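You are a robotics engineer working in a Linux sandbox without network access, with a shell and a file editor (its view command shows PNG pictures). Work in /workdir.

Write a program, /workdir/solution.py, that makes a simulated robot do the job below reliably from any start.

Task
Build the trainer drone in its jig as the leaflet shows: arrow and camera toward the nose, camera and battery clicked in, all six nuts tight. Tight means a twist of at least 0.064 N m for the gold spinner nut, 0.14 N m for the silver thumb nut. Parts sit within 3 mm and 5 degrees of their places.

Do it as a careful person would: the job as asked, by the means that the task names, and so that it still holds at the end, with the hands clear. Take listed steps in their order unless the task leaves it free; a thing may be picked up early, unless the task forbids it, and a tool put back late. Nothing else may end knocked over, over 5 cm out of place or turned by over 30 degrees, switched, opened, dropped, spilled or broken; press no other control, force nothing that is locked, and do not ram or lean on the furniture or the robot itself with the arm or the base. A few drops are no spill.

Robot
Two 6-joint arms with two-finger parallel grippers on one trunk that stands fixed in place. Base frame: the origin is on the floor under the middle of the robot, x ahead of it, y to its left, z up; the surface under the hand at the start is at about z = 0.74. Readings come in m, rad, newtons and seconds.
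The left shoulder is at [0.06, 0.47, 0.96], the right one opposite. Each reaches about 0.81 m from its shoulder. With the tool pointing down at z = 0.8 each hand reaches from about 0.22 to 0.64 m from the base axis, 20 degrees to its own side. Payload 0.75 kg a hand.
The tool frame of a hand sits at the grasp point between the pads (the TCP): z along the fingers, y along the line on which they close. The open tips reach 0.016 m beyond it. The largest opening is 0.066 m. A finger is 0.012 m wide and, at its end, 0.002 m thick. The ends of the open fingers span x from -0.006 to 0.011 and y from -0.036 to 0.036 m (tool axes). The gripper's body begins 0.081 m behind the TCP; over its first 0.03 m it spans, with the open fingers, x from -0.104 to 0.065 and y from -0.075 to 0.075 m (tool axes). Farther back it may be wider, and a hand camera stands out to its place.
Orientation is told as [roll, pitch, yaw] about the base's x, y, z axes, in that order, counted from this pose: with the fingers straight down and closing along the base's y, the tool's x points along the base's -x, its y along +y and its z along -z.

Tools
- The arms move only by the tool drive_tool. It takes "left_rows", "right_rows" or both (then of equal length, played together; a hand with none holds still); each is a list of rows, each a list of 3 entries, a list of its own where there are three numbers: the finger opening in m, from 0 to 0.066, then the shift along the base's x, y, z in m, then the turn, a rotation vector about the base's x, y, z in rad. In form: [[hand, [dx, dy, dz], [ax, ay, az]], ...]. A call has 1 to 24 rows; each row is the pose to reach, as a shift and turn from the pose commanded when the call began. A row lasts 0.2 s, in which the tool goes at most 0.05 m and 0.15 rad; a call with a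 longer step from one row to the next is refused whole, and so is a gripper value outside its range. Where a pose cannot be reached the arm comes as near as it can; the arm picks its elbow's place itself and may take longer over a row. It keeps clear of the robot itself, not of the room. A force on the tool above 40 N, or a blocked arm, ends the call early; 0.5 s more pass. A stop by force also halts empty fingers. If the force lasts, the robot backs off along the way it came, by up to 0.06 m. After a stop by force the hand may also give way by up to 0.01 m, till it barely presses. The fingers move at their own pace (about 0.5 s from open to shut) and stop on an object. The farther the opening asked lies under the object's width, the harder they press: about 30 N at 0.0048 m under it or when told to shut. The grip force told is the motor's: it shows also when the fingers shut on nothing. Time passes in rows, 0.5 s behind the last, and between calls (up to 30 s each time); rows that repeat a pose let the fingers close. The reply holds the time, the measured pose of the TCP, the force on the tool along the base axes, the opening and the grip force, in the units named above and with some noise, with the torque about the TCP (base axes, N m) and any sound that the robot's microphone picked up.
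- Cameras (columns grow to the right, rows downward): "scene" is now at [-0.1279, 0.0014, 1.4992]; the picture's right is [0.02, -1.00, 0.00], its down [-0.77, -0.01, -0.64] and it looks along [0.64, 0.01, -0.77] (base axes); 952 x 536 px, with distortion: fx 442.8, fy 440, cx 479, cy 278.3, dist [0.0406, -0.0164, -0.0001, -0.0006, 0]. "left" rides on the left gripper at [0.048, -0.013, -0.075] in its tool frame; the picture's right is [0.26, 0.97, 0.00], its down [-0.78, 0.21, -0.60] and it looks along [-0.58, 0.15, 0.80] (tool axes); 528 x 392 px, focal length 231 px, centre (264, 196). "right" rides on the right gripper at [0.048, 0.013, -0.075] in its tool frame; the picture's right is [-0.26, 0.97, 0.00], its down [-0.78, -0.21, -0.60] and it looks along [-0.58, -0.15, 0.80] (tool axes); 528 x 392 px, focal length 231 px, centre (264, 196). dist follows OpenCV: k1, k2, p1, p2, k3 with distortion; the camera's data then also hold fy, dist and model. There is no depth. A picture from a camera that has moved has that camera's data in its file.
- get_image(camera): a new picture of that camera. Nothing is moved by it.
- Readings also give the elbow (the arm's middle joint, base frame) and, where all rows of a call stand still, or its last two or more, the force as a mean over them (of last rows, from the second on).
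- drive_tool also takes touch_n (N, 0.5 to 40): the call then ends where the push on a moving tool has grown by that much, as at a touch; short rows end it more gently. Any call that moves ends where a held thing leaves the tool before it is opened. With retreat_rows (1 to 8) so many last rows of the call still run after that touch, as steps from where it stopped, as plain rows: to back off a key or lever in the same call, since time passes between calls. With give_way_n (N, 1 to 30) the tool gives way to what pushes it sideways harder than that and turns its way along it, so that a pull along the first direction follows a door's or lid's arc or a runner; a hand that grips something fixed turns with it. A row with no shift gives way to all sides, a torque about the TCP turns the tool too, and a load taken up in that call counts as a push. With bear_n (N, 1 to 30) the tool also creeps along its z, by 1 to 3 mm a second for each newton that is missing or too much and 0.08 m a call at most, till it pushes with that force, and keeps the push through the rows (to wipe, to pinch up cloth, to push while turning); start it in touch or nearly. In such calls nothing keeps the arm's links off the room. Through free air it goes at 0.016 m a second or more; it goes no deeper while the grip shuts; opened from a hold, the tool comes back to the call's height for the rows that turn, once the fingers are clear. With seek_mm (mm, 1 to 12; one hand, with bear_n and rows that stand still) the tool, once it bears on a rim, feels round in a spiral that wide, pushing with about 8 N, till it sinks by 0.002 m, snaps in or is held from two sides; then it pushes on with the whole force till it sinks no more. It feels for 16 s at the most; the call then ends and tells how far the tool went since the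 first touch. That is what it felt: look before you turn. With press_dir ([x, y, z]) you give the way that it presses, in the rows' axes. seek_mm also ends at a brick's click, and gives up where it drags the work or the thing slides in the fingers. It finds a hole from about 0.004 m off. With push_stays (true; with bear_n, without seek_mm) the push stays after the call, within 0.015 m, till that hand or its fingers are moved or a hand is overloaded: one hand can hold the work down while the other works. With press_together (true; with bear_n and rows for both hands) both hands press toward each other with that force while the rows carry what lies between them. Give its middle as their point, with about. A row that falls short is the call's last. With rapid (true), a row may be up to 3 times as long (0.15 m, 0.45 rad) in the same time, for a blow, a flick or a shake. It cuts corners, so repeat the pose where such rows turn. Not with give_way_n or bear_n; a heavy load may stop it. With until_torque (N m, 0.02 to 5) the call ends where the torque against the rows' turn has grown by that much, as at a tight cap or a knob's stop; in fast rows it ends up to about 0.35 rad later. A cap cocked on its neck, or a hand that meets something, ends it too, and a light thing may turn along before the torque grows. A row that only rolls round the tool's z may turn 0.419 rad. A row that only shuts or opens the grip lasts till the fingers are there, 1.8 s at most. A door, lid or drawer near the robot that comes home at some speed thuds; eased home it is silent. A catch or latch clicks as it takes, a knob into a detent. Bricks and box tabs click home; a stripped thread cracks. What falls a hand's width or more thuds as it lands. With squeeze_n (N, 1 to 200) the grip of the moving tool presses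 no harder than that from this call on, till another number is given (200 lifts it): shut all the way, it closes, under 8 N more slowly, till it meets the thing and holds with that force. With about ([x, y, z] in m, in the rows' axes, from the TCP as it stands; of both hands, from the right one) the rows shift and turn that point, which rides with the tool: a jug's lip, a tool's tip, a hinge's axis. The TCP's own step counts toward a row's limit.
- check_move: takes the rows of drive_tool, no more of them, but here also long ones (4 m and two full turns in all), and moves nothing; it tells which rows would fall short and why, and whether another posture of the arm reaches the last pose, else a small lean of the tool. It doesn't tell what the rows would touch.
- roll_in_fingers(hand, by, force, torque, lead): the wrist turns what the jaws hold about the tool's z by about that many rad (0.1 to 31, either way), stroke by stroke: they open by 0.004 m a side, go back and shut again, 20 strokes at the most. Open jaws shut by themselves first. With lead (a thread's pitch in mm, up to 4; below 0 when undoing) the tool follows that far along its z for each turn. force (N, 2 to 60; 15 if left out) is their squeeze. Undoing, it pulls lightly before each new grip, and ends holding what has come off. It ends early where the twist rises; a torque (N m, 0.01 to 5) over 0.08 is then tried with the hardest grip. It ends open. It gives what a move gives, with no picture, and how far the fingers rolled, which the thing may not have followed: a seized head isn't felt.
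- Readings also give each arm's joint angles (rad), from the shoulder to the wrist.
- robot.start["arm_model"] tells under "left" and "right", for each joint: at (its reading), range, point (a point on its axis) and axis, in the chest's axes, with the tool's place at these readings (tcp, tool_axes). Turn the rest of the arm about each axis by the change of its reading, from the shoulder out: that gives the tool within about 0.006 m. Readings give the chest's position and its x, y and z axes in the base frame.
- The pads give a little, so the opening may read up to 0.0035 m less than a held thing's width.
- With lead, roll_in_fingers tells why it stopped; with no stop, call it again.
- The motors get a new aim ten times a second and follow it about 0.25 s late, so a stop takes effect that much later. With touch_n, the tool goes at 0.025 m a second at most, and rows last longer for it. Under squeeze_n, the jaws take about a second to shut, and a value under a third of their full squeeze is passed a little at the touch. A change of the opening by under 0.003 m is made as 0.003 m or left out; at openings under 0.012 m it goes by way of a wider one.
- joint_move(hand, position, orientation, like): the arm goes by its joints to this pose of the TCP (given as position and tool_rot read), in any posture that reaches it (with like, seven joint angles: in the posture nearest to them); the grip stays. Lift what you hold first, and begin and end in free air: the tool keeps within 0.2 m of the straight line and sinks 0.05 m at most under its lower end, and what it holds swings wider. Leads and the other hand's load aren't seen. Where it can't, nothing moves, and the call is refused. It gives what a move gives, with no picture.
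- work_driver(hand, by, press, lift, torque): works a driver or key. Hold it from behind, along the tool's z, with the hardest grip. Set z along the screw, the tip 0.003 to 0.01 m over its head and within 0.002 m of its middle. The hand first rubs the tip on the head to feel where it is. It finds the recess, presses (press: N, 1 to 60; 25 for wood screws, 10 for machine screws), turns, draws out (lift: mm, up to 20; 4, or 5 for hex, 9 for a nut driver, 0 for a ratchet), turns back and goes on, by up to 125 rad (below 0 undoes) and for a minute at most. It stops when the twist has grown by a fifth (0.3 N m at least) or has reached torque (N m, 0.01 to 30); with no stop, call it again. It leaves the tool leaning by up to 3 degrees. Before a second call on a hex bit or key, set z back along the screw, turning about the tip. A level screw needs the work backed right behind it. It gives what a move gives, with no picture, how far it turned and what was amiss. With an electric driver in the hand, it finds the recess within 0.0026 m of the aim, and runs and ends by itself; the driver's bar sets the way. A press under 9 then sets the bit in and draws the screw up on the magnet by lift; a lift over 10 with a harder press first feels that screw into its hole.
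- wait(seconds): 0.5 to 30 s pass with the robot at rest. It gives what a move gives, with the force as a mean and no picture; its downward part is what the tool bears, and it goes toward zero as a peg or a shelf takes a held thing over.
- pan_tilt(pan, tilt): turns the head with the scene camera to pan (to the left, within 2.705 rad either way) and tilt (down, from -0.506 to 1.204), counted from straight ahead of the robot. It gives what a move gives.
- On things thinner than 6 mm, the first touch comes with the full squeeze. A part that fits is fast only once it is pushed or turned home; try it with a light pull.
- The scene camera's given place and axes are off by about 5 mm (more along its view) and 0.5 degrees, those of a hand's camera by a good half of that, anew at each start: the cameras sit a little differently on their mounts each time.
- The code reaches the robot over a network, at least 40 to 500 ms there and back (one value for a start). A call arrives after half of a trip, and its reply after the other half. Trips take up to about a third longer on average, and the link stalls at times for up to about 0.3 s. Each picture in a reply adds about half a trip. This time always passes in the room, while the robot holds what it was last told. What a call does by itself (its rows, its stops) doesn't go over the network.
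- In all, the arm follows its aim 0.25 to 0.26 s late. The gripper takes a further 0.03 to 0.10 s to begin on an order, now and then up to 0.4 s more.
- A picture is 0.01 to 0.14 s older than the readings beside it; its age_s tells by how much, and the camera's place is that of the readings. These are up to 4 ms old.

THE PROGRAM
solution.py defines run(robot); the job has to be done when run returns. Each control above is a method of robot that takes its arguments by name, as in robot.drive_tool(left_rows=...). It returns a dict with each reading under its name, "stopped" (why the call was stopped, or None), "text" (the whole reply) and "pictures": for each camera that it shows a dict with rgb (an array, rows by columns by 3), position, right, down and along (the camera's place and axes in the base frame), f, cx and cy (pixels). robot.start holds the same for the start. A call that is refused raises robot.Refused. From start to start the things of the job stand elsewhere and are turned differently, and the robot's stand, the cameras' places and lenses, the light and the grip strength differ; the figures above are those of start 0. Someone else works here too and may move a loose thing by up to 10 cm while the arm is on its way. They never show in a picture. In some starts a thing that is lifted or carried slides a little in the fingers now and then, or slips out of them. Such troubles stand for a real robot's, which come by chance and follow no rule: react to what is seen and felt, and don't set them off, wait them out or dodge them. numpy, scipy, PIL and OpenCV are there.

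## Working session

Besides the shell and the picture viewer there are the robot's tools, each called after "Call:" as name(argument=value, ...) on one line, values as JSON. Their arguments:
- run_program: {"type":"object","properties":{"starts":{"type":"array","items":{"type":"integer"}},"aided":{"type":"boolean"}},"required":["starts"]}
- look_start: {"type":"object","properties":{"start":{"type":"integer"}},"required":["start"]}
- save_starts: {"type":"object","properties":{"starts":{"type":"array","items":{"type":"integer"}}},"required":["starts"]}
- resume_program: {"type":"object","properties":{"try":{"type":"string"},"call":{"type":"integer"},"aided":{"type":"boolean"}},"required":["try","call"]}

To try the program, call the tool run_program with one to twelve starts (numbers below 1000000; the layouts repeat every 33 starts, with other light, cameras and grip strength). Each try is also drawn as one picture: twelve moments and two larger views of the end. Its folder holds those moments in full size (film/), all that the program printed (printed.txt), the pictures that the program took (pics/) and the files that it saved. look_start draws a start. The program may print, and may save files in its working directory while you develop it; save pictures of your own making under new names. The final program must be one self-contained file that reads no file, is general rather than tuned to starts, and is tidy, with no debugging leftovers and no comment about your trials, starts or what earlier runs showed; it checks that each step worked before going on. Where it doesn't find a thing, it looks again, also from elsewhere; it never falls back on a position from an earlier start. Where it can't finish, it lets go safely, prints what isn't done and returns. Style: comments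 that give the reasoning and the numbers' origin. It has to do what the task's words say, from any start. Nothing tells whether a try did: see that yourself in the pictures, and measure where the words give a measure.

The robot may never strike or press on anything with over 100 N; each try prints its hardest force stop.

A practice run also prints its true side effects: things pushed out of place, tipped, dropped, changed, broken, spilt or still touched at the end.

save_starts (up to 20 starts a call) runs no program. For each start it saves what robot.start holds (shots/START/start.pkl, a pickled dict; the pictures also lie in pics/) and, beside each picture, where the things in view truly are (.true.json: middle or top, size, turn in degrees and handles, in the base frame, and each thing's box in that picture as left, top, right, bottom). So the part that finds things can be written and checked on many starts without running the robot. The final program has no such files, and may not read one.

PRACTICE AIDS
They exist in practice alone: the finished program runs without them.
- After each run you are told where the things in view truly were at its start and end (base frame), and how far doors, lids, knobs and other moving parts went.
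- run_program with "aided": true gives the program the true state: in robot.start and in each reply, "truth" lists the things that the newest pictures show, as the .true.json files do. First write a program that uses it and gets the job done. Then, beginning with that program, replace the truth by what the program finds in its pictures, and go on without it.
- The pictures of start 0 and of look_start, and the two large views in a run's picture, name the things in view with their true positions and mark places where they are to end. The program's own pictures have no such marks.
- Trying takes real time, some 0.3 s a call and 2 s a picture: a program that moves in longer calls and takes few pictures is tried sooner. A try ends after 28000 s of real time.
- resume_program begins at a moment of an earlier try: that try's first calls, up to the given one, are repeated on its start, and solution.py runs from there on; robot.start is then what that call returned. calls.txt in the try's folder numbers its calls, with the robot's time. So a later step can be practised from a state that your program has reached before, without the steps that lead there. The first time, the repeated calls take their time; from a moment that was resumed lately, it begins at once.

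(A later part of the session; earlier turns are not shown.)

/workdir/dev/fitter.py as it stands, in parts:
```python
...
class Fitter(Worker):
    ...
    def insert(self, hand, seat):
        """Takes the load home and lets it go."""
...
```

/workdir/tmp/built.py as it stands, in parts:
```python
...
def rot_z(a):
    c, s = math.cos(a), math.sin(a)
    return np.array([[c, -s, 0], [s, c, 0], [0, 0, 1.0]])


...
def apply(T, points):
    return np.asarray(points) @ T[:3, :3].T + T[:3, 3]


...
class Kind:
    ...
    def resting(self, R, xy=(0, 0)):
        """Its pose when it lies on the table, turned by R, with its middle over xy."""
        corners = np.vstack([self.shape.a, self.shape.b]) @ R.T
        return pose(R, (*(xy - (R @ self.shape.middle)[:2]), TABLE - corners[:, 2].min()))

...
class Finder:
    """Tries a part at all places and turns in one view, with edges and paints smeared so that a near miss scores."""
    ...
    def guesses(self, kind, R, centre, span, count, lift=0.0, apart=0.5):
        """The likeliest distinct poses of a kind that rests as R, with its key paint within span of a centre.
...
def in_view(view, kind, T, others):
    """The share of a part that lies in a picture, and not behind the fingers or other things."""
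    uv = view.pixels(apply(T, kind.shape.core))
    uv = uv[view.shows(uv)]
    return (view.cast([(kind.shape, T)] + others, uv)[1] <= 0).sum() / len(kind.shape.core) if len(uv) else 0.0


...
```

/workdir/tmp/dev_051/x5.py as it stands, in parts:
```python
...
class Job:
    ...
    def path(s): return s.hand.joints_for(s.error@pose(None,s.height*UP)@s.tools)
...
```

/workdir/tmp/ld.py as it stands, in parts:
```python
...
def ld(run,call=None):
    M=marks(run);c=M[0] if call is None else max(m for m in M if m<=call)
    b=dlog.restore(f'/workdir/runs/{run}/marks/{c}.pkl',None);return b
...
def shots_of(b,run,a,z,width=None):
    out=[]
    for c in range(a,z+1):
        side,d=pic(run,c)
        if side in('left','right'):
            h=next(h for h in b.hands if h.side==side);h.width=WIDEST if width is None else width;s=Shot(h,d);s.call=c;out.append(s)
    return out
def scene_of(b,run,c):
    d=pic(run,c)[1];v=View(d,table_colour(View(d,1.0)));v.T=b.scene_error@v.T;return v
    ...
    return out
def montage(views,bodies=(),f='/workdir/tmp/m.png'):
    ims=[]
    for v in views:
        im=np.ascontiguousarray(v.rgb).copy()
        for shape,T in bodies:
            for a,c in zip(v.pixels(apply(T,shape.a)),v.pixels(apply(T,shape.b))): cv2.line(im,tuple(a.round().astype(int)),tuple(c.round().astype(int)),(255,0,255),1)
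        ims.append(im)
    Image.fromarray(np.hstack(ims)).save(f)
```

```bash
cd /workdir; cat > tmp/t121.py <<'E'
import sys;sys.path.insert(0,'/workdir/tmp')
from ld import *
run='051_start152';b=ld(run,292)
F=sorted(glob.glob(f'/workdir/runs/{run}/pics/*.png'));print(len(F),[f.split('/')[-1] for f in F[:60:6]])
sc=[int(f.split('/')[-1].split('_')[0]) for f in F if 'scene' in f];print(sc)
T=GREY_ARM.resting(rot_z(math.radians(57)),(0.655,-0.589))
i=sc.index([c for c in sc if c>25][0])
shots=shots_of(b,run,sc[i-1]+1,sc[i]);scene=scene_of(b,run,sc[i]);print(len(shots))
V=[scene]+shots
for v in V:
    s=in_view(v,GREY_ARM,T,[])
    if s>0: print(getattr(v,'call','scene'),round(s,2),fit([v],GREY_ARM.shape,T,[],[.02,.02,.001,.002,.002,.2],(12,8,4,2),150)[1:],[ (round(g[0],2),apply(g[1],GREY_ARM.shape.middle).round(2)) for g in Finder(v).guesses(GREY_ARM,np.eye(3),(0.52,0),(0.32,0.72),6)])
W=[v for v in shots if in_view(v,GREY_ARM,T,[])>0][:3]
montage(W,[(GREY_ARM.shape,T)])
E
python tmp/t121.py
```

```text
514 ['000_left.png', '018_left.png', '035_right.png', '051_right.png', '070_left.png', '084_left.png', '1000_left.png', '1012_right.png', '1025_right.png', '1036_scene.png']
[0, 10, 1036, 1102, 1175, 130, 202, 272, 404, 472, 546, 615, 682, 748, 824, 890, 968]
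433
scene 1.0 (np.float64(0.6493050152230566), np.float64(207.0)) [(np.float64(0.64), array([ 0.58, -0.05,  0.76])), (np.float64(0.63), array([ 0.65, -0.59,  0.76])), (np.float64(0.62), array([ 0.52, -0.48,  0.76])), (np.float64(0.61), array([ 0.59, -0.04,  0.76])), (np.float64(0.6), array([ 0.55, -0.45,  0.76])), (np.float64(0.6), array([ 0.61, -0.47,  0.76]))]
13 0.85 (np.float64(0.6754141506548268), np.float64(135.80999999999995)) [(np.float64(0.62), array([ 0.7 , -0.59,  0.76])), (np.float64(0.61), array([ 0.68, -0.55,  0.76])), (np.float64(0.61), array([ 0.66, -0.52,  0.76])), (np.float64(0.58), array([ 0.65, -0.56,  0.76])), (np.float64(0.56), array([ 0.67, -0.58,  0.76])), (np.float64(0.56), array([ 0.66, -0.57,  0.76]))]
15 0.6 (np.float64(0.5220315241747802), np.float64(273.01965368708176)) [(np.float64(0.61), array([ 0.64, -0.58,  0.76])), (np.float64(0.57), array([ 0.64, -0.56,  0.76])), (np.float64(0.55), array([ 0.67, -0.56,  0.76])), (np.float64(0.53), array([ 0.64, -0.58,  0.76])), (np.float64(0.51), array([ 0.64, -0.59,  0.76])), (np.float64(0.5), array([ 0.65, -0.57,  0.76]))]
20 0.67 (np.float64(0.5335224774492283), np.float64(56.864999999999995)) [(np.float64(0.83), array([ 0.43, -0.46,  0.76])), (np.float64(0.82), array([ 0.41, -0.54,  0.76])), (np.float64(0.75), array([ 0.41, -0.52,  0.76])), (np.float64(0.73), array([ 0.43, -0.48,  0.76])), (np.float64(0.73), array([ 0.42, -0.56,  0.76])), (np.float64(0.71), array([ 0.44, -0.44,  0.76]))]
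23 0.72 (np.float64(0.2957110638078308), np.float64(124.61999999999998)) [(np.float64(0.68), array([ 0.83, -0.29,  0.76])), (np.float64(0.68), array([ 0.82, -0.29,  0.76])), (np.float64(0.67), array([ 0.81, -0.28,  0.76])), (np.float64(0.67), array([ 0.79, -0.4 ,  0.76])), (np.float64(0.67), array([ 0.84, -0.3 ,  0.76])), (np.float64(0.66), array([ 0.8 , -0.4 ,  0.76]))]
26 1.0 (np.float64(0.6541801388796609), np.float64(165.39)) [(np.float64(0.71), array([ 0.65, -0.56,  0.76])), (np.float64(0.67), array([ 0.68, -0.55,  0.76])), (np.float64(0.62), array([ 0.64, -0.55,  0.76])), (np.float64(0.61), array([ 0.68, -0.57,  0.76])), (np.float64(0.6), array([ 0.57, -0.39,  0.76])), (np.float64(0.6), array([ 0.66, -0.56,  0.76]))]
28 1.0 (np.float64(0.6477093296320753), np.float64(203.325)) [(np.float64(0.65), array([ 0.65, -0.57,  0.76])), (np.float64(0.62), array([ 0.66, -0.59,  0.76])), (np.float64(0.59), array([ 0.65, -0.55,  0.76])), (np.float64(0.59), array([ 0.68, -0.57,  0.76])), (np.float64(0.59), array([ 0.66, -0.56,  0.76])), (np.float64(0.53), array([ 0.66, -0.58,  0.76]))]
31 1.0 (np.float64(0.5624056017448779), np.float64(129.39)) [(np.float64(0.81), array([ 0.65, -0.56,  0.76])), (np.float64(0.79), array([ 0.66, -0.58,  0.76])), (np.float64(0.78), array([ 0.64, -0.54,  0.76])), (np.float64(0.78), array([ 0.63, -0.5 ,  0.76])), (np.float64(0.74), array([ 0.63, -0.56,  0.76])), (np.float64(0.73), array([ 0.62, -0.54,  0.76]))]
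38 0.67 (np.float64(0.6825527716323221), np.float64(147.08210020387375)) [(np.float64(0.59), array([ 0.8 , -0.26,  0.76])), (np.float64(0.53), array([ 0.8 , -0.27,  0.76])), (np.float64(0.52), array([ 0.81, -0.26,  0.76])), (np.float64(0.51), array([ 0.7 , -0.58,  0.76])), (np.float64(0.51), array([ 0.8 , -0.26,  0.76])), (np.float64(0.49), array([ 0.68, -0.56,  0.76]))]
40 1.0 (np.float64(0.45836681841932647), np.float64(185.97)) [(np.float64(0.59), array([ 0.69, -0.58,  0.76])), (np.float64(0.59), array([ 0.66, -0.52,  0.76])), (np.float64(0.53), array([ 0.68, -0.56,  0.76])), (np.float64(0.51), array([ 0.62, -0.41,  0.76])), (np.float64(0.51), array([ 0.7 , -0.6 ,  0.76])), (np.float64(0.5), array([ 0.67, -0.54,  0.76]))]
95 1.0 (np.float64(0.6494101566297756), np.float64(305.1505047598412)) [(np.float64(0.63), array([ 0.64, -0.6 ,  0.76])), (np.float64(0.57), array([ 0.78, -0.24,  0.76])), (np.float64(0.53), array([ 0.58, -0.46,  0.76])), (np.float64(0.52), array([ 0.79, -0.23,  0.76])), (np.float64(0.52), array([ 0.51, -0.46,  0.76])), (np.float64(0.5), array([ 0.61, -0.46,  0.76]))]
97 0.98 (np.float64(0.6306956091375675), np.float64(352.2243356363465)) [(np.float64(0.6), array([ 0.64, -0.59,  0.76])), (np.float64(0.59), array([ 0.82, -0.22,  0.76])), (np.float64(0.59), array([ 0.83, -0.2 ,  0.76])), (np.float64(0.51), array([ 0.8 , -0.22,  0.76])), (np.float64(0.49), array([ 0.81, -0.22,  0.76])), (np.float64(0.48), array([ 0.78, -0.23,  0.76]))]
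100 0.9 (np.float64(0.4449187172222206), np.float64(361.32047645591507)) [(np.float64(0.64), array([ 0.64, -0.59,  0.76])), (np.float64(0.49), array([ 0.83, -0.3 ,  0.76])), (np.float64(0.49), array([ 0.83, -0.29,  0.76])), (np.float64(0.44), array([ 0.83, -0.3 ,  0.76])), (np.float64(0.43), array([ 0.61, -0.46,  0.76])), (np.float64(0.42), array([ 0.56, -0.51,  0.76]))]
102 1.0 (np.float64(0.7193942518755578), np.float64(734.0149114856281)) [(np.float64(0.79), array([ 0.65, -0.6 ,  0.76])), (np.float64(0.46), array([ 0.65, -0.6 ,  0.76])), (np.float64(0.43), array([ 0.64, -0.58,  0.76])), (np.float64(0.36), array([ 0.58, -0.47,  0.76])), (np.float64(0.36), array([ 0.66, -0.58,  0.76])), (np.float64(0.36), array([ 0.62, -0.47,  0.76]))]
104 0.97 (np.float64(0.40082134242434303), np.float64(952.1065079207385)) [(np.float64(0.69), array([ 0.65, -0.6 ,  0.76])), (np.float64(0.55), array([ 0.63, -0.58,  0.76])), (np.float64(0.4), array([ 0.64, -0.56,  0.76])), (np.float64(0.4), array([ 0.65, -0.6 ,  0.76])), (np.float64(0.39), array([ 0.68, -0.59,  0.76])), (np.float64(0.37), array([ 0.64, -0.58,  0.76]))]
107 0.02 (np.float64(0.16701176769195966), np.float64(22.349999999999998)) [(np.float64(0.55), array([ 0.83, -0.34,  0.76])), (np.float64(0.51), array([ 0.81, -0.22,  0.76])), (np.float64(0.51), array([ 0.8 , -0.26,  0.76])), (np.float64(0.5), array([ 0.82, -0.33,  0.76])), (np.float64(0.47), array([ 0.82, -0.22,  0.76])), (np.float64(0.47), array([ 0.78, -0.26,  0.76]))]
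109 0.88 (np.float64(0.7139954991856777), np.float64(565.8882646773527)) [(np.float64(0.69), array([ 0.64, -0.59,  0.76])), (np.float64(0.56), array([ 0.83, -0.33,  0.76])), (np.float64(0.5), array([ 0.81, -0.26,  0.76])), (np.float64(0.5), array([ 0.81, -0.25,  0.76])), (np.float64(0.5), array([ 0.83, -0.33,  0.76])), (np.float64(0.48), array([ 0.82, -0.33,  0.76]))]
111 0.27 (np.float64(0.6901158409097795), np.float64(238.90156958552868)) [(np.float64(0.51), array([ 0.81, -0.25,  0.76])), (np.float64(0.47), array([ 0.83, -0.34,  0.76])), (np.float64(0.46), array([ 0.81, -0.25,  0.76])), (np.float64(0.45), array([ 0.85, -0.34,  0.76])), (np.float64(0.43), array([ 0.8 , -0.25,  0.76])), (np.float64(0.42), array([ 0.64, -0.59,  0.76]))]
155 0.23 (np.float64(0.6814307370561579), np.float64(26.745000000000005)) [(np.float64(0.36), array([ 0.64, -0.2 ,  0.76])), (np.float64(0.34), array([ 0.82, -0.06,  0.76])), (np.float64(0.34), array([ 0.62, -0.17,  0.76])), (np.float64(0.34), array([ 0.64, -0.18,  0.76])), (np.float64(0.33), array([ 0.59, -0.22,  0.76])), (np.float64(0.32), array([ 0.8 , -0.27,  0.76]))]
170 0.03 (np.float64(0.09626217973707221), np.float64(51.4508672497217)) [(np.float64(0.58), array([ 0.84, -0.19,  0.76])), (np.float64(0.55), array([ 0.64, -0.22,  0.76])), (np.float64(0.55), array([ 0.6 , -0.21,  0.76])), (np.float64(0.53), array([ 0.84, -0.2 ,  0.76])), (np.float64(0.53), array([ 0.62, -0.21,  0.76])), (np.float64(0.53), array([ 0.65, -0.21,  0.76]))]
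172 0.6 (np.float64(0.7067574398601616), np.float64(350.71043824165724)) [(np.float64(0.6), array([ 0.83, -0.17,  0.76])), (np.float64(0.56), array([ 0.81, -0.19,  0.76])), (np.float64(0.55), array([ 0.81, -0.23,  0.76])), (np.float64(0.53), array([ 0.83, -0.29,  0.76])), (np.float64(0.53), array([ 0.83, -0.19,  0.76])), (np.float64(0.53), array([ 0.82, -0.22,  0.76]))]
174 1.0 (np.float64(0.4293183324055991), np.float64(849.0978384303016)) [(np.float64(0.79), array([ 0.65, -0.6 ,  0.76])), (np.float64(0.56), array([ 0.79, -0.3 ,  0.76])), (np.float64(0.53), array([ 0.83, -0.28,  0.76])), (np.float64(0.51), array([ 0.82, -0.3 ,  0.76])), (np.float64(0.5), array([ 0.84, -0.29,  0.76])), (np.float64(0.49), array([ 0.82, -0.27,  0.76]))]
177 0.67 (np.float64(0.2631532819632621), np.float64(543.0850078961828)) [(np.float64(0.36), array([ 0.71, -0.53,  0.76])), (np.float64(0.35), array([ 0.69, -0.59,  0.76])), (np.float64(0.33), array([ 0.71, -0.58,  0.76]))]
181 0.18 (np.float64(0.5761585441385343), np.float64(157.755)) [(np.float64(0.57), array([ 0.82, -0.21,  0.76])), (np.float64(0.52), array([ 0.8 , -0.1 ,  0.76])), (np.float64(0.52), array([ 0.81, -0.25,  0.76])), (np.float64(0.51), array([ 0.82, -0.31,  0.76])), (np.float64(0.49), array([ 0.8 , -0.22,  0.76])), (np.float64(0.49), array([ 0.75, -0.23,  0.76]))]
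183 0.65 (np.float64(0.6741406377266174), np.float64(402.51286021467837)) [(np.float64(0.56), array([ 0.81, -0.24,  0.76])), (np.float64(0.54), array([ 0.82, -0.22,  0.76])), (np.float64(0.52), array([ 0.81, -0.25,  0.76])), (np.float64(0.51), array([ 0.79, -0.25,  0.76])), (np.float64(0.5), array([ 0.84, -0.22,  0.76])), (np.float64(0.5), array([ 0.8 , -0.22,  0.76]))]
185 0.77 (np.float64(0.6968124369517028), np.float64(450.8892210791762)) [(np.float64(0.57), array([ 0.84, -0.23,  0.76])), (np.float64(0.57), array([ 0.8 , -0.23,  0.76])), (np.float64(0.53), array([ 0.79, -0.24,  0.76])), (np.float64(0.53), array([ 0.83, -0.22,  0.76])), (np.float64(0.51), array([ 0.61, -0.19,  0.76])), (np.float64(0.47), array([ 0.83, -0.23,  0.76]))]
187 0.2 (np.float64(0.7056990236756241), np.float64(166.1297467493546)) [(np.float64(0.6), array([ 0.61, -0.19,  0.76])), (np.float64(0.58), array([ 0.8 , -0.02,  0.76])), (np.float64(0.56), array([ 0.79, -0.24,  0.76])), (np.float64(0.56), array([ 0.82, -0.01,  0.76])), (np.float64(0.55), array([ 0.61, -0.18,  0.76])), (np.float64(0.53), array([ 0.81, -0.24,  0.76]))]
239 1.0 (np.float64(0.6164439358146216), np.float64(298.6641115333357)) [(np.float64(0.61), array([ 0.64, -0.6 ,  0.76])), (np.float64(0.57), array([ 0.42, -0.48,  0.76])), (np.float64(0.54), array([ 0.52, -0.48,  0.76])), (np.float64(0.53), array([ 0.57, -0.46,  0.76])), (np.float64(0.51), array([ 0.54, -0.52,  0.76])), (np.float64(0.49), array([ 0.51, -0.47,  0.76]))]
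241 1.0 (np.float64(0.6664133896852216), np.float64(366.12686940877387)) [(np.float64(0.63), array([ 0.64, -0.59,  0.76])), (np.float64(0.46), array([ 0.53, -0.48,  0.76])), (np.float64(0.45), array([ 0.63, -0.58,  0.76])), (np.float64(0.44), array([ 0.55, -0.49,  0.76])), (np.float64(0.43), array([ 0.57, -0.46,  0.76])), (np.float64(0.43), array([ 0.59, -0.48,  0.76]))]
243 1.0 (np.float64(0.6538818330952271), np.float64(426.36205795692734)) [(np.float64(0.69), array([ 0.64, -0.59,  0.76])), (np.float64(0.44), array([ 0.56, -0.51,  0.76])), (np.float64(0.42), array([ 0.54, -0.48,  0.76])), (np.float64(0.41), array([ 0.64, -0.6 ,  0.76])), (np.float64(0.41), array([ 0.59, -0.48,  0.76])), (np.float64(0.41), array([ 0.51, -0.46,  0.76]))]
245 0.95 (np.float64(0.6524625697354707), np.float64(482.2912051588668)) [(np.float64(0.67), array([ 0.64, -0.59,  0.76])), (np.float64(0.47), array([ 0.64, -0.58,  0.76])), (np.float64(0.44), array([ 0.65, -0.6 ,  0.76])), (np.float64(0.42), array([ 0.6 , -0.48,  0.76])), (np.float64(0.39), array([ 0.65, -0.6 ,  0.76])), (np.float64(0.38), array([ 0.55, -0.49,  0.76]))]
247 1.0 (np.float64(0.7072097153047925), np.float64(713.4588291928522)) [(np.float64(0.85), array([ 0.65, -0.6 ,  0.76])), (np.float64(0.43), array([ 0.79, -0.31,  0.76])), (np.float64(0.41), array([ 0.65, -0.59,  0.76])), (np.float64(0.41), array([ 0.64, -0.59,  0.76])), (np.float64(0.4), array([ 0.75, -0.24,  0.76])), (np.float64(0.37), array([ 0.67, -0.59,  0.76]))]
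249 0.28 (np.float64(0.6139875013596344), np.float64(271.5178369221266)) [(np.float64(0.53), array([ 0.83, -0.35,  0.76])), (np.float64(0.52), array([ 0.82, -0.34,  0.76])), (np.float64(0.5), array([ 0.8 , -0.26,  0.76])), (np.float64(0.48), array([ 0.8 , -0.26,  0.76])), (np.float64(0.48), array([ 0.82, -0.34,  0.76])), (np.float64(0.47), array([ 0.75, -0.38,  0.76]))]
254 0.67 (np.float64(0.6519627461454152), np.float64(82.69424955053634)) [(np.float64(0.68), array([ 0.43, -0.47,  0.76])), (np.float64(0.61), array([ 0.81, -0.26,  0.76])), (np.float64(0.51), array([ 0.82, -0.26,  0.76])), (np.float64(0.5), array([ 0.8 , -0.24,  0.76])), (np.float64(0.49), array([ 0.79, -0.25,  0.76])), (np.float64(0.48), array([ 0.79, -0.26,  0.76]))]
256 0.97 (np.float64(0.6364188719282198), np.float64(257.9048270625124)) [(np.float64(0.54), array([ 0.65, -0.59,  0.76])), (np.float64(0.51), array([ 0.7 , -0.57,  0.76])), (np.float64(0.49), array([ 0.52, -0.44,  0.76])), (np.float64(0.49), array([ 0.65, -0.55,  0.76])), (np.float64(0.49), array([ 0.63, -0.58,  0.76])), (np.float64(0.48), array([ 0.66, -0.54,  0.76]))]
258 1.0 (np.float64(0.6538890430965167), np.float64(245.805)) [(np.float64(0.6), array([ 0.65, -0.59,  0.76])), (np.float64(0.59), array([ 0.55, -0.47,  0.76])), (np.float64(0.58), array([ 0.52, -0.45,  0.76])), (np.float64(0.58), array([ 0.7 , -0.57,  0.76])), (np.float64(0.55), array([ 0.52, -0.46,  0.76])), (np.float64(0.53), array([ 0.54, -0.46,  0.76]))]
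260 0.82 (np.float64(0.6168874942653849), np.float64(145.85999999999999)) [(np.float64(0.62), array([ 0.61, -0.47,  0.76])), (np.float64(0.59), array([ 0.64, -0.54,  0.76])), (np.float64(0.58), array([ 0.67, -0.54,  0.76])), (np.float64(0.58), array([ 0.7 , -0.58,  0.76])), (np.float64(0.57), array([ 0.81, -0.27,  0.76])), (np.float64(0.57), array([ 0.69, -0.56,  0.76]))]
308 0.67 (np.float64(0.6776227998828891), np.float64(262.52731494193495)) [(np.float64(0.68), array([ 0.84, -0.17,  0.76])), (np.float64(0.65), array([ 0.83, -0.18,  0.76])), (np.float64(0.58), array([ 0.84, -0.19,  0.76])), (np.float64(0.55), array([ 0.83, -0.16,  0.76])), (np.float64(0.54), array([ 0.81, -0.19,  0.76])), (np.float64(0.53), array([ 0.82, -0.17,  0.76]))]
310 1.0 (np.float64(0.7038942796478536), np.float64(644.6171151204495)) [(np.float64(0.75), array([ 0.64, -0.59,  0.76])), (np.float64(0.44), array([ 0.63, -0.57,  0.76])), (np.float64(0.4), array([ 0.64, -0.59,  0.76])), (np.float64(0.39), array([ 0.65, -0.55,  0.76])), (np.float64(0.38), array([ 0.65, -0.59,  0.76])), (np.float64(0.35), array([ 0.67, -0.58,  0.76]))]
371 1.0 (np.float64(0.6303554872802988), np.float64(307.5428724107927)) [(np.float64(0.63), array([ 0.64, -0.6 ,  0.76])), (np.float64(0.54), array([ 0.78, -0.24,  0.76])), (np.float64(0.52), array([ 0.52, -0.46,  0.76])), (np.float64(0.51), array([ 0.58, -0.47,  0.76])), (np.float64(0.51), array([ 0.79, -0.23,  0.76])), (np.float64(0.5), array([ 0.55, -0.46,  0.76]))]
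374 0.98 (np.float64(0.6901080901326626), np.float64(355.0721091478698)) [(np.float64(0.6), array([ 0.64, -0.6 ,  0.76])), (np.float64(0.59), array([ 0.82, -0.22,  0.76])), (np.float64(0.57), array([ 0.84, -0.2 ,  0.76])), (np.float64(0.51), array([ 0.81, -0.22,  0.76])), (np.float64(0.5), array([ 0.84, -0.21,  0.76])), (np.float64(0.5), array([ 0.78, -0.23,  0.76]))]
< truncated lines 45-91 >
...-0.58,  0.76])), (np.float64(0.39), array([ 0.75, -0.24,  0.76])), (np.float64(0.38), array([ 0.78, -0.33,  0.76]))]
727 0.23 (np.float64(0.6278208917524057), np.float64(266.85496828394724)) [(np.float64(0.54), array([ 0.82, -0.35,  0.76])), (np.float64(0.52), array([ 0.83, -0.35,  0.76])), (np.float64(0.51), array([ 0.82, -0.23,  0.76])), (np.float64(0.49), array([ 0.8 , -0.26,  0.76])), (np.float64(0.49), array([ 0.8 , -0.27,  0.76])), (np.float64(0.48), array([ 0.75, -0.38,  0.76]))]
731 0.67 (np.float64(0.6506567841027489), np.float64(82.27042849364416)) [(np.float64(0.61), array([ 0.82, -0.26,  0.76])), (np.float64(0.55), array([ 0.82, -0.26,  0.76])), (np.float64(0.55), array([ 0.8 , -0.24,  0.76])), (np.float64(0.54), array([ 0.79, -0.25,  0.76])), (np.float64(0.51), array([ 0.8 , -0.25,  0.76])), (np.float64(0.49), array([ 0.78, -0.25,  0.76]))]
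733 0.97 (np.float64(0.6314491933973797), np.float64(259.1384573641033)) [(np.float64(0.52), array([ 0.61, -0.48,  0.76])), (np.float64(0.51), array([ 0.64, -0.59,  0.76])), (np.float64(0.51), array([ 0.7 , -0.57,  0.76])), (np.float64(0.5), array([ 0.59, -0.46,  0.76])), (np.float64(0.48), array([ 0.56, -0.46,  0.76])), (np.float64(0.48), array([ 0.51, -0.46,  0.76]))]
735 1.0 (np.float64(0.6886536374515057), np.float64(241.99499999999998)) [(np.float64(0.62), array([ 0.65, -0.59,  0.76])), (np.float64(0.56), array([ 0.55, -0.46,  0.76])), (np.float64(0.55), array([ 0.7 , -0.57,  0.76])), (np.float64(0.55), array([ 0.52, -0.45,  0.76])), (np.float64(0.51), array([ 0.52, -0.46,  0.76])), (np.float64(0.51), array([ 0.64, -0.55,  0.76]))]
737 0.8 (np.float64(0.6235522313567463), np.float64(135.81)) [(np.float64(0.63), array([ 0.59, -0.47,  0.76])), (np.float64(0.62), array([ 0.6 , -0.05,  0.76])), (np.float64(0.62), array([ 0.7 , -0.58,  0.76])), (np.float64(0.6), array([ 0.59, -0.47,  0.76])), (np.float64(0.59), array([ 0.81, -0.27,  0.76])), (np.float64(0.58), array([ 0.65, -0.52,  0.76]))]
792 1.0 (np.float64(0.6601946972965619), np.float64(303.37063978530745)) [(np.float64(0.62), array([ 0.64, -0.59,  0.76])), (np.float64(0.55), array([ 0.59, -0.47,  0.76])), (np.float64(0.54), array([ 0.78, -0.24,  0.76])), (np.float64(0.53), array([ 0.52, -0.46,  0.76])), (np.float64(0.53), array([ 0.56, -0.46,  0.76])), (np.float64(0.51), array([ 0.59, -0.48,  0.76]))]
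794 0.98 (np.float64(0.6238012258509906), np.float64(363.9854813928875)) [(np.float64(0.62), array([ 0.82, -0.22,  0.76])), (np.float64(0.61), array([ 0.64, -0.6 ,  0.76])), (np.float64(0.58), array([ 0.84, -0.2 ,  0.76])), (np.float64(0.56), array([ 0.8 , -0.22,  0.76])), (np.float64(0.51), array([ 0.84, -0.21,  0.76])), (np.float64(0.51), array([ 0.78, -0.23,  0.76]))]
796 0.88 (np.float64(0.41610578491419453), np.float64(360.8284840523213)) [(np.float64(0.63), array([ 0.64, -0.59,  0.76])), (np.float64(0.5), array([ 0.83, -0.3 ,  0.76])), (np.float64(0.47), array([ 0.82, -0.3 ,  0.76])), (np.float64(0.45), array([ 0.74, -0.33,  0.76])), (np.float64(0.43), array([ 0.83, -0.3 ,  0.76])), (np.float64(0.42), array([ 0.64, -0.57,  0.76]))]
798 1.0 (np.float64(0.7068651505596745), np.float64(720.8014784097031)) [(np.float64(0.8), array([ 0.65, -0.6 ,  0.76])), (np.float64(0.46), array([ 0.65, -0.6 ,  0.76])), (np.float64(0.43), array([ 0.64, -0.58,  0.76])), (np.float64(0.37), array([ 0.64, -0.61,  0.76])), (np.float64(0.37), array([ 0.66, -0.58,  0.76])), (np.float64(0.36), array([ 0.62, -0.46,  0.76]))]
800 0.97 (np.float64(0.4073838630867883), np.float64(988.2724229827006)) [(np.float64(0.68), array([ 0.65, -0.6 ,  0.76])), (np.float64(0.54), array([ 0.63, -0.58,  0.76])), (np.float64(0.42), array([ 0.64, -0.56,  0.76])), (np.float64(0.41), array([ 0.64, -0.6 ,  0.76])), (np.float64(0.39), array([ 0.68, -0.6 ,  0.76])), (np.float64(0.37), array([ 0.64, -0.58,  0.76]))]
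804 0.9 (np.float64(0.6768993083693717), np.float64(574.8530817981236)) [(np.float64(0.67), array([ 0.64, -0.59,  0.76])), (np.float64(0.48), array([ 0.8 , -0.25,  0.76])), (np.float64(0.47), array([ 0.8 , -0.26,  0.76])), (np.float64(0.47), array([ 0.79, -0.26,  0.76])), (np.float64(0.46), array([ 0.64, -0.58,  0.76])), (np.float64(0.46), array([ 0.78, -0.25,  0.76]))]
807 0.25 (np.float64(0.6695780585573893), np.float64(244.53532737993427)) [(np.float64(0.53), array([ 0.81, -0.25,  0.76])), (np.float64(0.5), array([ 0.81, -0.25,  0.76])), (np.float64(0.49), array([ 0.79, -0.25,  0.76])), (np.float64(0.49), array([ 0.83, -0.33,  0.76])), (np.float64(0.48), array([ 0.84, -0.32,  0.76])), (np.float64(0.46), array([ 0.79, -0.25,  0.76]))]
846 0.23 (np.float64(0.6992347326409272), np.float64(28.560000000000002)) [(np.float64(0.71), array([ 0.59, -0.07,  0.76])), (np.float64(0.6), array([ 0.59, -0.07,  0.76])), (np.float64(0.57), array([ 0.59, -0.07,  0.76])), (np.float64(0.56), array([ 0.51, -0.1 ,  0.76])), (np.float64(0.54), array([ 0.59, -0.04,  0.76])), (np.float64(0.54), array([ 0.61, -0.4 ,  0.76]))]
861 0.02 (np.float64(0.0854918948769161), np.float64(66.86836436874711)) [(np.float64(0.59), array([ 0.83, -0.19,  0.76])), (np.float64(0.56), array([ 0.82, -0.21,  0.76])), (np.float64(0.56), array([ 0.84, -0.2 ,  0.76])), (np.float64(0.55), array([0.81, 0.03, 0.76])), (np.float64(0.54), array([ 0.84, -0.29,  0.76])), (np.float64(0.54), array([ 0.83, -0.22,  0.76]))]
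863 0.6 (np.float64(0.70761816130384), np.float64(346.1240721290729)) [(np.float64(0.55), array([ 0.82, -0.19,  0.76])), (np.float64(0.54), array([ 0.83, -0.16,  0.76])), (np.float64(0.54), array([ 0.83, -0.28,  0.76])), (np.float64(0.53), array([ 0.83, -0.19,  0.76])), (np.float64(0.49), array([ 0.82, -0.21,  0.76])), (np.float64(0.48), array([ 0.79, -0.22,  0.76]))]
865 1.0 (np.float64(0.418574903353822), np.float64(869.9408119984491)) [(np.float64(0.81), array([ 0.65, -0.6 ,  0.76])), (np.float64(0.6), array([ 0.79, -0.29,  0.76])), (np.float64(0.56), array([ 0.83, -0.27,  0.76])), (np.float64(0.52), array([ 0.82, -0.29,  0.76])), (np.float64(0.51), array([ 0.83, -0.3 ,  0.76])), (np.float64(0.5), array([ 0.84, -0.23,  0.76]))]
867 0.67 (np.float64(0.27295378972291917), np.float64(536.9365068085156)) [(np.float64(0.37), array([ 0.66, -0.52,  0.76])), (np.float64(0.33), array([ 0.69, -0.59,  0.76])), (np.float64(0.31), array([ 0.68, -0.52,  0.76])), (np.float64(0.31), array([ 0.71, -0.58,  0.76])), (np.float64(0.31), array([ 0.71, -0.54,  0.76])), (np.float64(0.3), array([ 0.72, -0.56,  0.76]))]
871 0.28 (np.float64(0.6032217747571783), np.float64(202.20000000000002)) [(np.float64(0.57), array([ 0.82, -0.2 ,  0.76])), (np.float64(0.53), array([ 0.82, -0.32,  0.76])), (np.float64(0.53), array([ 0.8 , -0.25,  0.76])), (np.float64(0.5), array([ 0.83, -0.22,  0.76])), (np.float64(0.49), array([ 0.8 , -0.21,  0.76])), (np.float64(0.48), array([ 0.75, -0.24,  0.76]))]
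873 0.67 (np.float64(0.6869866929147923), np.float64(408.53649807155034)) [(np.float64(0.53), array([ 0.79, -0.25,  0.76])), (np.float64(0.53), array([ 0.83, -0.22,  0.76])), (np.float64(0.52), array([ 0.8 , -0.22,  0.76])), (np.float64(0.51), array([ 0.81, -0.24,  0.76])), (np.float64(0.51), array([ 0.83, -0.22,  0.76])), (np.float64(0.48), array([ 0.81, -0.25,  0.76]))]
875 0.82 (np.float64(0.6920130630414292), np.float64(467.1694481676602)) [(np.float64(0.63), array([ 0.6 , -0.03,  0.76])), (np.float64(0.6), array([ 0.64, -0.59,  0.76])), (np.float64(0.58), array([ 0.6 , -0.  ,  0.76])), (np.float64(0.56), array([ 0.6 , -0.01,  0.76])), (np.float64(0.54), array([ 0.79, -0.24,  0.76])), (np.float64(0.53), array([ 0.84, -0.22,  0.76]))]
877 0.2 (np.float64(0.7167885960188337), np.float64(180.18674798050898)) [(np.float64(0.67), array([ 0.6 , -0.02,  0.76])), (np.float64(0.61), array([0.63, 0.02, 0.76])), (np.float64(0.58), array([ 0.61, -0.  ,  0.76])), (np.float64(0.57), array([ 0.59, -0.02,  0.76])), (np.float64(0.57), array([ 0.52, -0.12,  0.76])), (np.float64(0.57), array([0.65, 0.04, 0.76]))]
936 1.0 (np.float64(0.6657503020407777), np.float64(294.6597881904566)) [(np.float64(0.62), array([ 0.64, -0.6 ,  0.76])), (np.float64(0.55), array([ 0.57, -0.46,  0.76])), (np.float64(0.53), array([ 0.54, -0.45,  0.76])), (np.float64(0.51), array([ 0.55, -0.48,  0.76])), (np.float64(0.51), array([ 0.54, -0.52,  0.76])), (np.float64(0.51), array([ 0.5 , -0.47,  0.76]))]
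938 1.0 (np.float64(0.6678720829942373), np.float64(372.3503515602946)) [(np.float64(0.64), array([ 0.64, -0.59,  0.76])), (np.float64(0.48), array([ 0.53, -0.48,  0.76])), (np.float64(0.45), array([ 0.55, -0.5 ,  0.76])), (np.float64(0.45), array([ 0.63, -0.58,  0.76])), (np.float64(0.45), array([ 0.59, -0.48,  0.76])), (np.float64(0.45), array([ 0.52, -0.48,  0.76]))]
940 1.0 (np.float64(0.671326596326491), np.float64(432.9572338218475)) [(np.float64(0.69), array([ 0.65, -0.59,  0.76])), (np.float64(0.44), array([ 0.63, -0.58,  0.76])), (np.float64(0.43), array([ 0.54, -0.48,  0.76])), (np.float64(0.42), array([ 0.56, -0.51,  0.76])), (np.float64(0.4), array([ 0.51, -0.48,  0.76])), (np.float64(0.4), array([ 0.59, -0.48,  0.76]))]
942 0.95 (np.float64(0.6636359152954812), np.float64(481.5857527442704)) [(np.float64(0.65), array([ 0.64, -0.59,  0.76])), (np.float64(0.45), array([ 0.64, -0.58,  0.76])), (np.float64(0.43), array([ 0.64, -0.59,  0.76])), (np.float64(0.42), array([ 0.6 , -0.48,  0.76])), (np.float64(0.4), array([ 0.57, -0.52,  0.76])), (np.float64(0.38), array([ 0.55, -0.49,  0.76]))]
944 1.0 (np.float64(0.6921830042536756), np.float64(723.7316042203586)) [(np.float64(0.83), array([ 0.65, -0.6 ,  0.76])), (np.float64(0.42), array([ 0.64, -0.59,  0.76])), (np.float64(0.42), array([ 0.65, -0.6 ,  0.76])), (np.float64(0.41), array([ 0.79, -0.31,  0.76])), (np.float64(0.37), array([ 0.66, -0.58,  0.76])), (np.float64(0.36), array([ 0.67, -0.59,  0.76]))]
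946 0.23 (np.float64(0.6425879172798215), np.float64(224.37370768315617)) [(np.float64(0.54), array([ 0.82, -0.35,  0.76])), (np.float64(0.51), array([ 0.83, -0.34,  0.76])), (np.float64(0.5), array([ 0.82, -0.23,  0.76])), (np.float64(0.49), array([ 0.8 , -0.26,  0.76])), (np.float64(0.48), array([ 0.82, -0.35,  0.76])), (np.float64(0.47), array([ 0.8 , -0.26,  0.76]))]
950 0.67 (np.float64(0.6191189982668175), np.float64(87.47455945855333)) [(np.float64(0.6), array([ 0.81, -0.26,  0.76])), (np.float64(0.56), array([ 0.81, -0.23,  0.76])), (np.float64(0.53), array([ 0.82, -0.26,  0.76])), (np.float64(0.51), array([ 0.79, -0.25,  0.76])), (np.float64(0.5), array([ 0.84, -0.35,  0.76])), (np.float64(0.5), array([ 0.83, -0.24,  0.76]))]
952 0.97 (np.float64(0.6717415232349876), np.float64(261.25112800041535)) [(np.float64(0.41), array([ 0.64, -0.59,  0.76])), (np.float64(0.36), array([ 0.64, -0.6 ,  0.76])), (np.float64(0.36), array([ 0.51, -0.46,  0.76])), (np.float64(0.33), array([ 0.65, -0.59,  0.76])), (np.float64(0.33), array([ 0.66, -0.55,  0.76])), (np.float64(0.31), array([ 0.64, -0.55,  0.76]))]
954 1.0 (np.float64(0.6817177644629384), np.float64(243.79499999999996)) [(np.float64(0.61), array([ 0.65, -0.59,  0.76])), (np.float64(0.59), array([ 0.59, -0.46,  0.76])), (np.float64(0.59), array([ 0.7 , -0.57,  0.76])), (np.float64(0.56), array([ 0.52, -0.45,  0.76])), (np.float64(0.52), array([ 0.63, -0.59,  0.76])), (np.float64(0.52), array([ 0.64, -0.55,  0.76]))]
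956 0.8 (np.float64(0.6380842424358653), np.float64(130.33499999999998)) [(np.float64(0.65), array([ 0.6 , -0.05,  0.76])), (np.float64(0.62), array([ 0.61, -0.47,  0.76])), (np.float64(0.6), array([ 0.69, -0.57,  0.76])), (np.float64(0.59), array([ 0.64, -0.02,  0.76])), (np.float64(0.59), array([ 0.67, -0.55,  0.76])), (np.float64(0.58), array([ 0.71, -0.59,  0.76]))]
1004 1.0 (np.float64(0.6404475009859593), np.float64(307.1533013547619)) [(np.float64(0.62), array([ 0.64, -0.6 ,  0.76])), (np.float64(0.53), array([ 0.79, -0.24,  0.76])), (np.float64(0.53), array([ 0.51, -0.46,  0.76])), (np.float64(0.51), array([ 0.79, -0.23,  0.76])), (np.float64(0.51), array([ 0.8 , -0.22,  0.76])), (np.float64(0.5), array([ 0.54, -0.46,  0.76]))]
1006 0.98 (np.float64(0.6546051388938128), np.float64(352.99785899933664)) [(np.float64(0.59), array([ 0.82, -0.22,  0.76])), (np.float64(0.58), array([ 0.64, -0.6 ,  0.76])), (np.float64(0.54), array([ 0.84, -0.2 ,  0.76])), (np.float64(0.52), array([ 0.79, -0.22,  0.76])), (np.float64(0.51), array([ 0.81, -0.22,  0.76])), (np.float64(0.49), array([ 0.78, -0.24,  0.76]))]
1008 0.9 (np.float64(0.4145819634952727), np.float64(350.16625931856936)) [(np.float64(0.59), array([ 0.64, -0.59,  0.76])), (np.float64(0.52), array([ 0.83, -0.29,  0.76])), (np.float64(0.48), array([ 0.83, -0.29,  0.76])), (np.float64(0.44), array([ 0.83, -0.29,  0.76])), (np.float64(0.42), array([ 0.84, -0.28,  0.76])), (np.float64(0.41), array([ 0.74, -0.34,  0.76]))]
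1010 1.0 (np.float64(0.6897554309935603), np.float64(720.0914866235985)) [(np.float64(0.77), array([ 0.65, -0.6 ,  0.76])), (np.float64(0.46), array([ 0.65, -0.6 ,  0.76])), (np.float64(0.43), array([ 0.64, -0.58,  0.76])), (np.float64(0.38), array([ 0.66, -0.59,  0.76])), (np.float64(0.36), array([ 0.6 , -0.48,  0.76])), (np.float64(0.36), array([ 0.63, -0.61,  0.76]))]
1012 0.97 (np.float64(0.3950929710575944), np.float64(947.0453864164742)) [(np.float64(0.68), array([ 0.65, -0.6 ,  0.76])), (np.float64(0.55), array([ 0.63, -0.58,  0.76])), (np.float64(0.42), array([ 0.64, -0.56,  0.76])), (np.float64(0.4), array([ 0.67, -0.6 ,  0.76])), (np.float64(0.4), array([ 0.65, -0.59,  0.76])), (np.float64(0.36), array([ 0.69, -0.52,  0.76]))]
1014 0.03 (np.float64(0.3538994873988532), np.float64(38.324999999999996)) [(np.float64(0.55), array([ 0.83, -0.34,  0.76])), (np.float64(0.55), array([ 0.83, -0.33,  0.76])), (np.float64(0.54), array([ 0.82, -0.22,  0.76])), (np.float64(0.54), array([ 0.81, -0.26,  0.76])), (np.float64(0.51), array([ 0.84, -0.33,  0.76])), (np.float64(0.49), array([ 0.8 , -0.26,  0.76]))]
1017 0.88 (np.float64(0.6839125921568542), np.float64(579.9907956660209)) [(np.float64(0.47), array([ 0.65, -0.59,  0.76])), (np.float64(0.33), array([ 0.64, -0.59,  0.76])), (np.float64(0.33), array([ 0.64, -0.59,  0.76])), (np.float64(0.32), array([ 0.64, -0.59,  0.76])), (np.float64(0.31), array([ 0.8 , -0.25,  0.76])), (np.float64(0.3), array([ 0.56, -0.05,  0.76]))]
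1019 0.25 (np.float64(0.6597591200230857), np.float64(253.59554813956376)) [(np.float64(0.55), array([ 0.81, -0.25,  0.76])), (np.float64(0.48), array([ 0.83, -0.33,  0.76])), (np.float64(0.48), array([ 0.78, -0.25,  0.76])), (np.float64(0.48), array([ 0.81, -0.25,  0.76])), (np.float64(0.47), array([ 0.84, -0.32,  0.76])), (np.float64(0.45), array([ 0.78, -0.25,  0.76]))]
```

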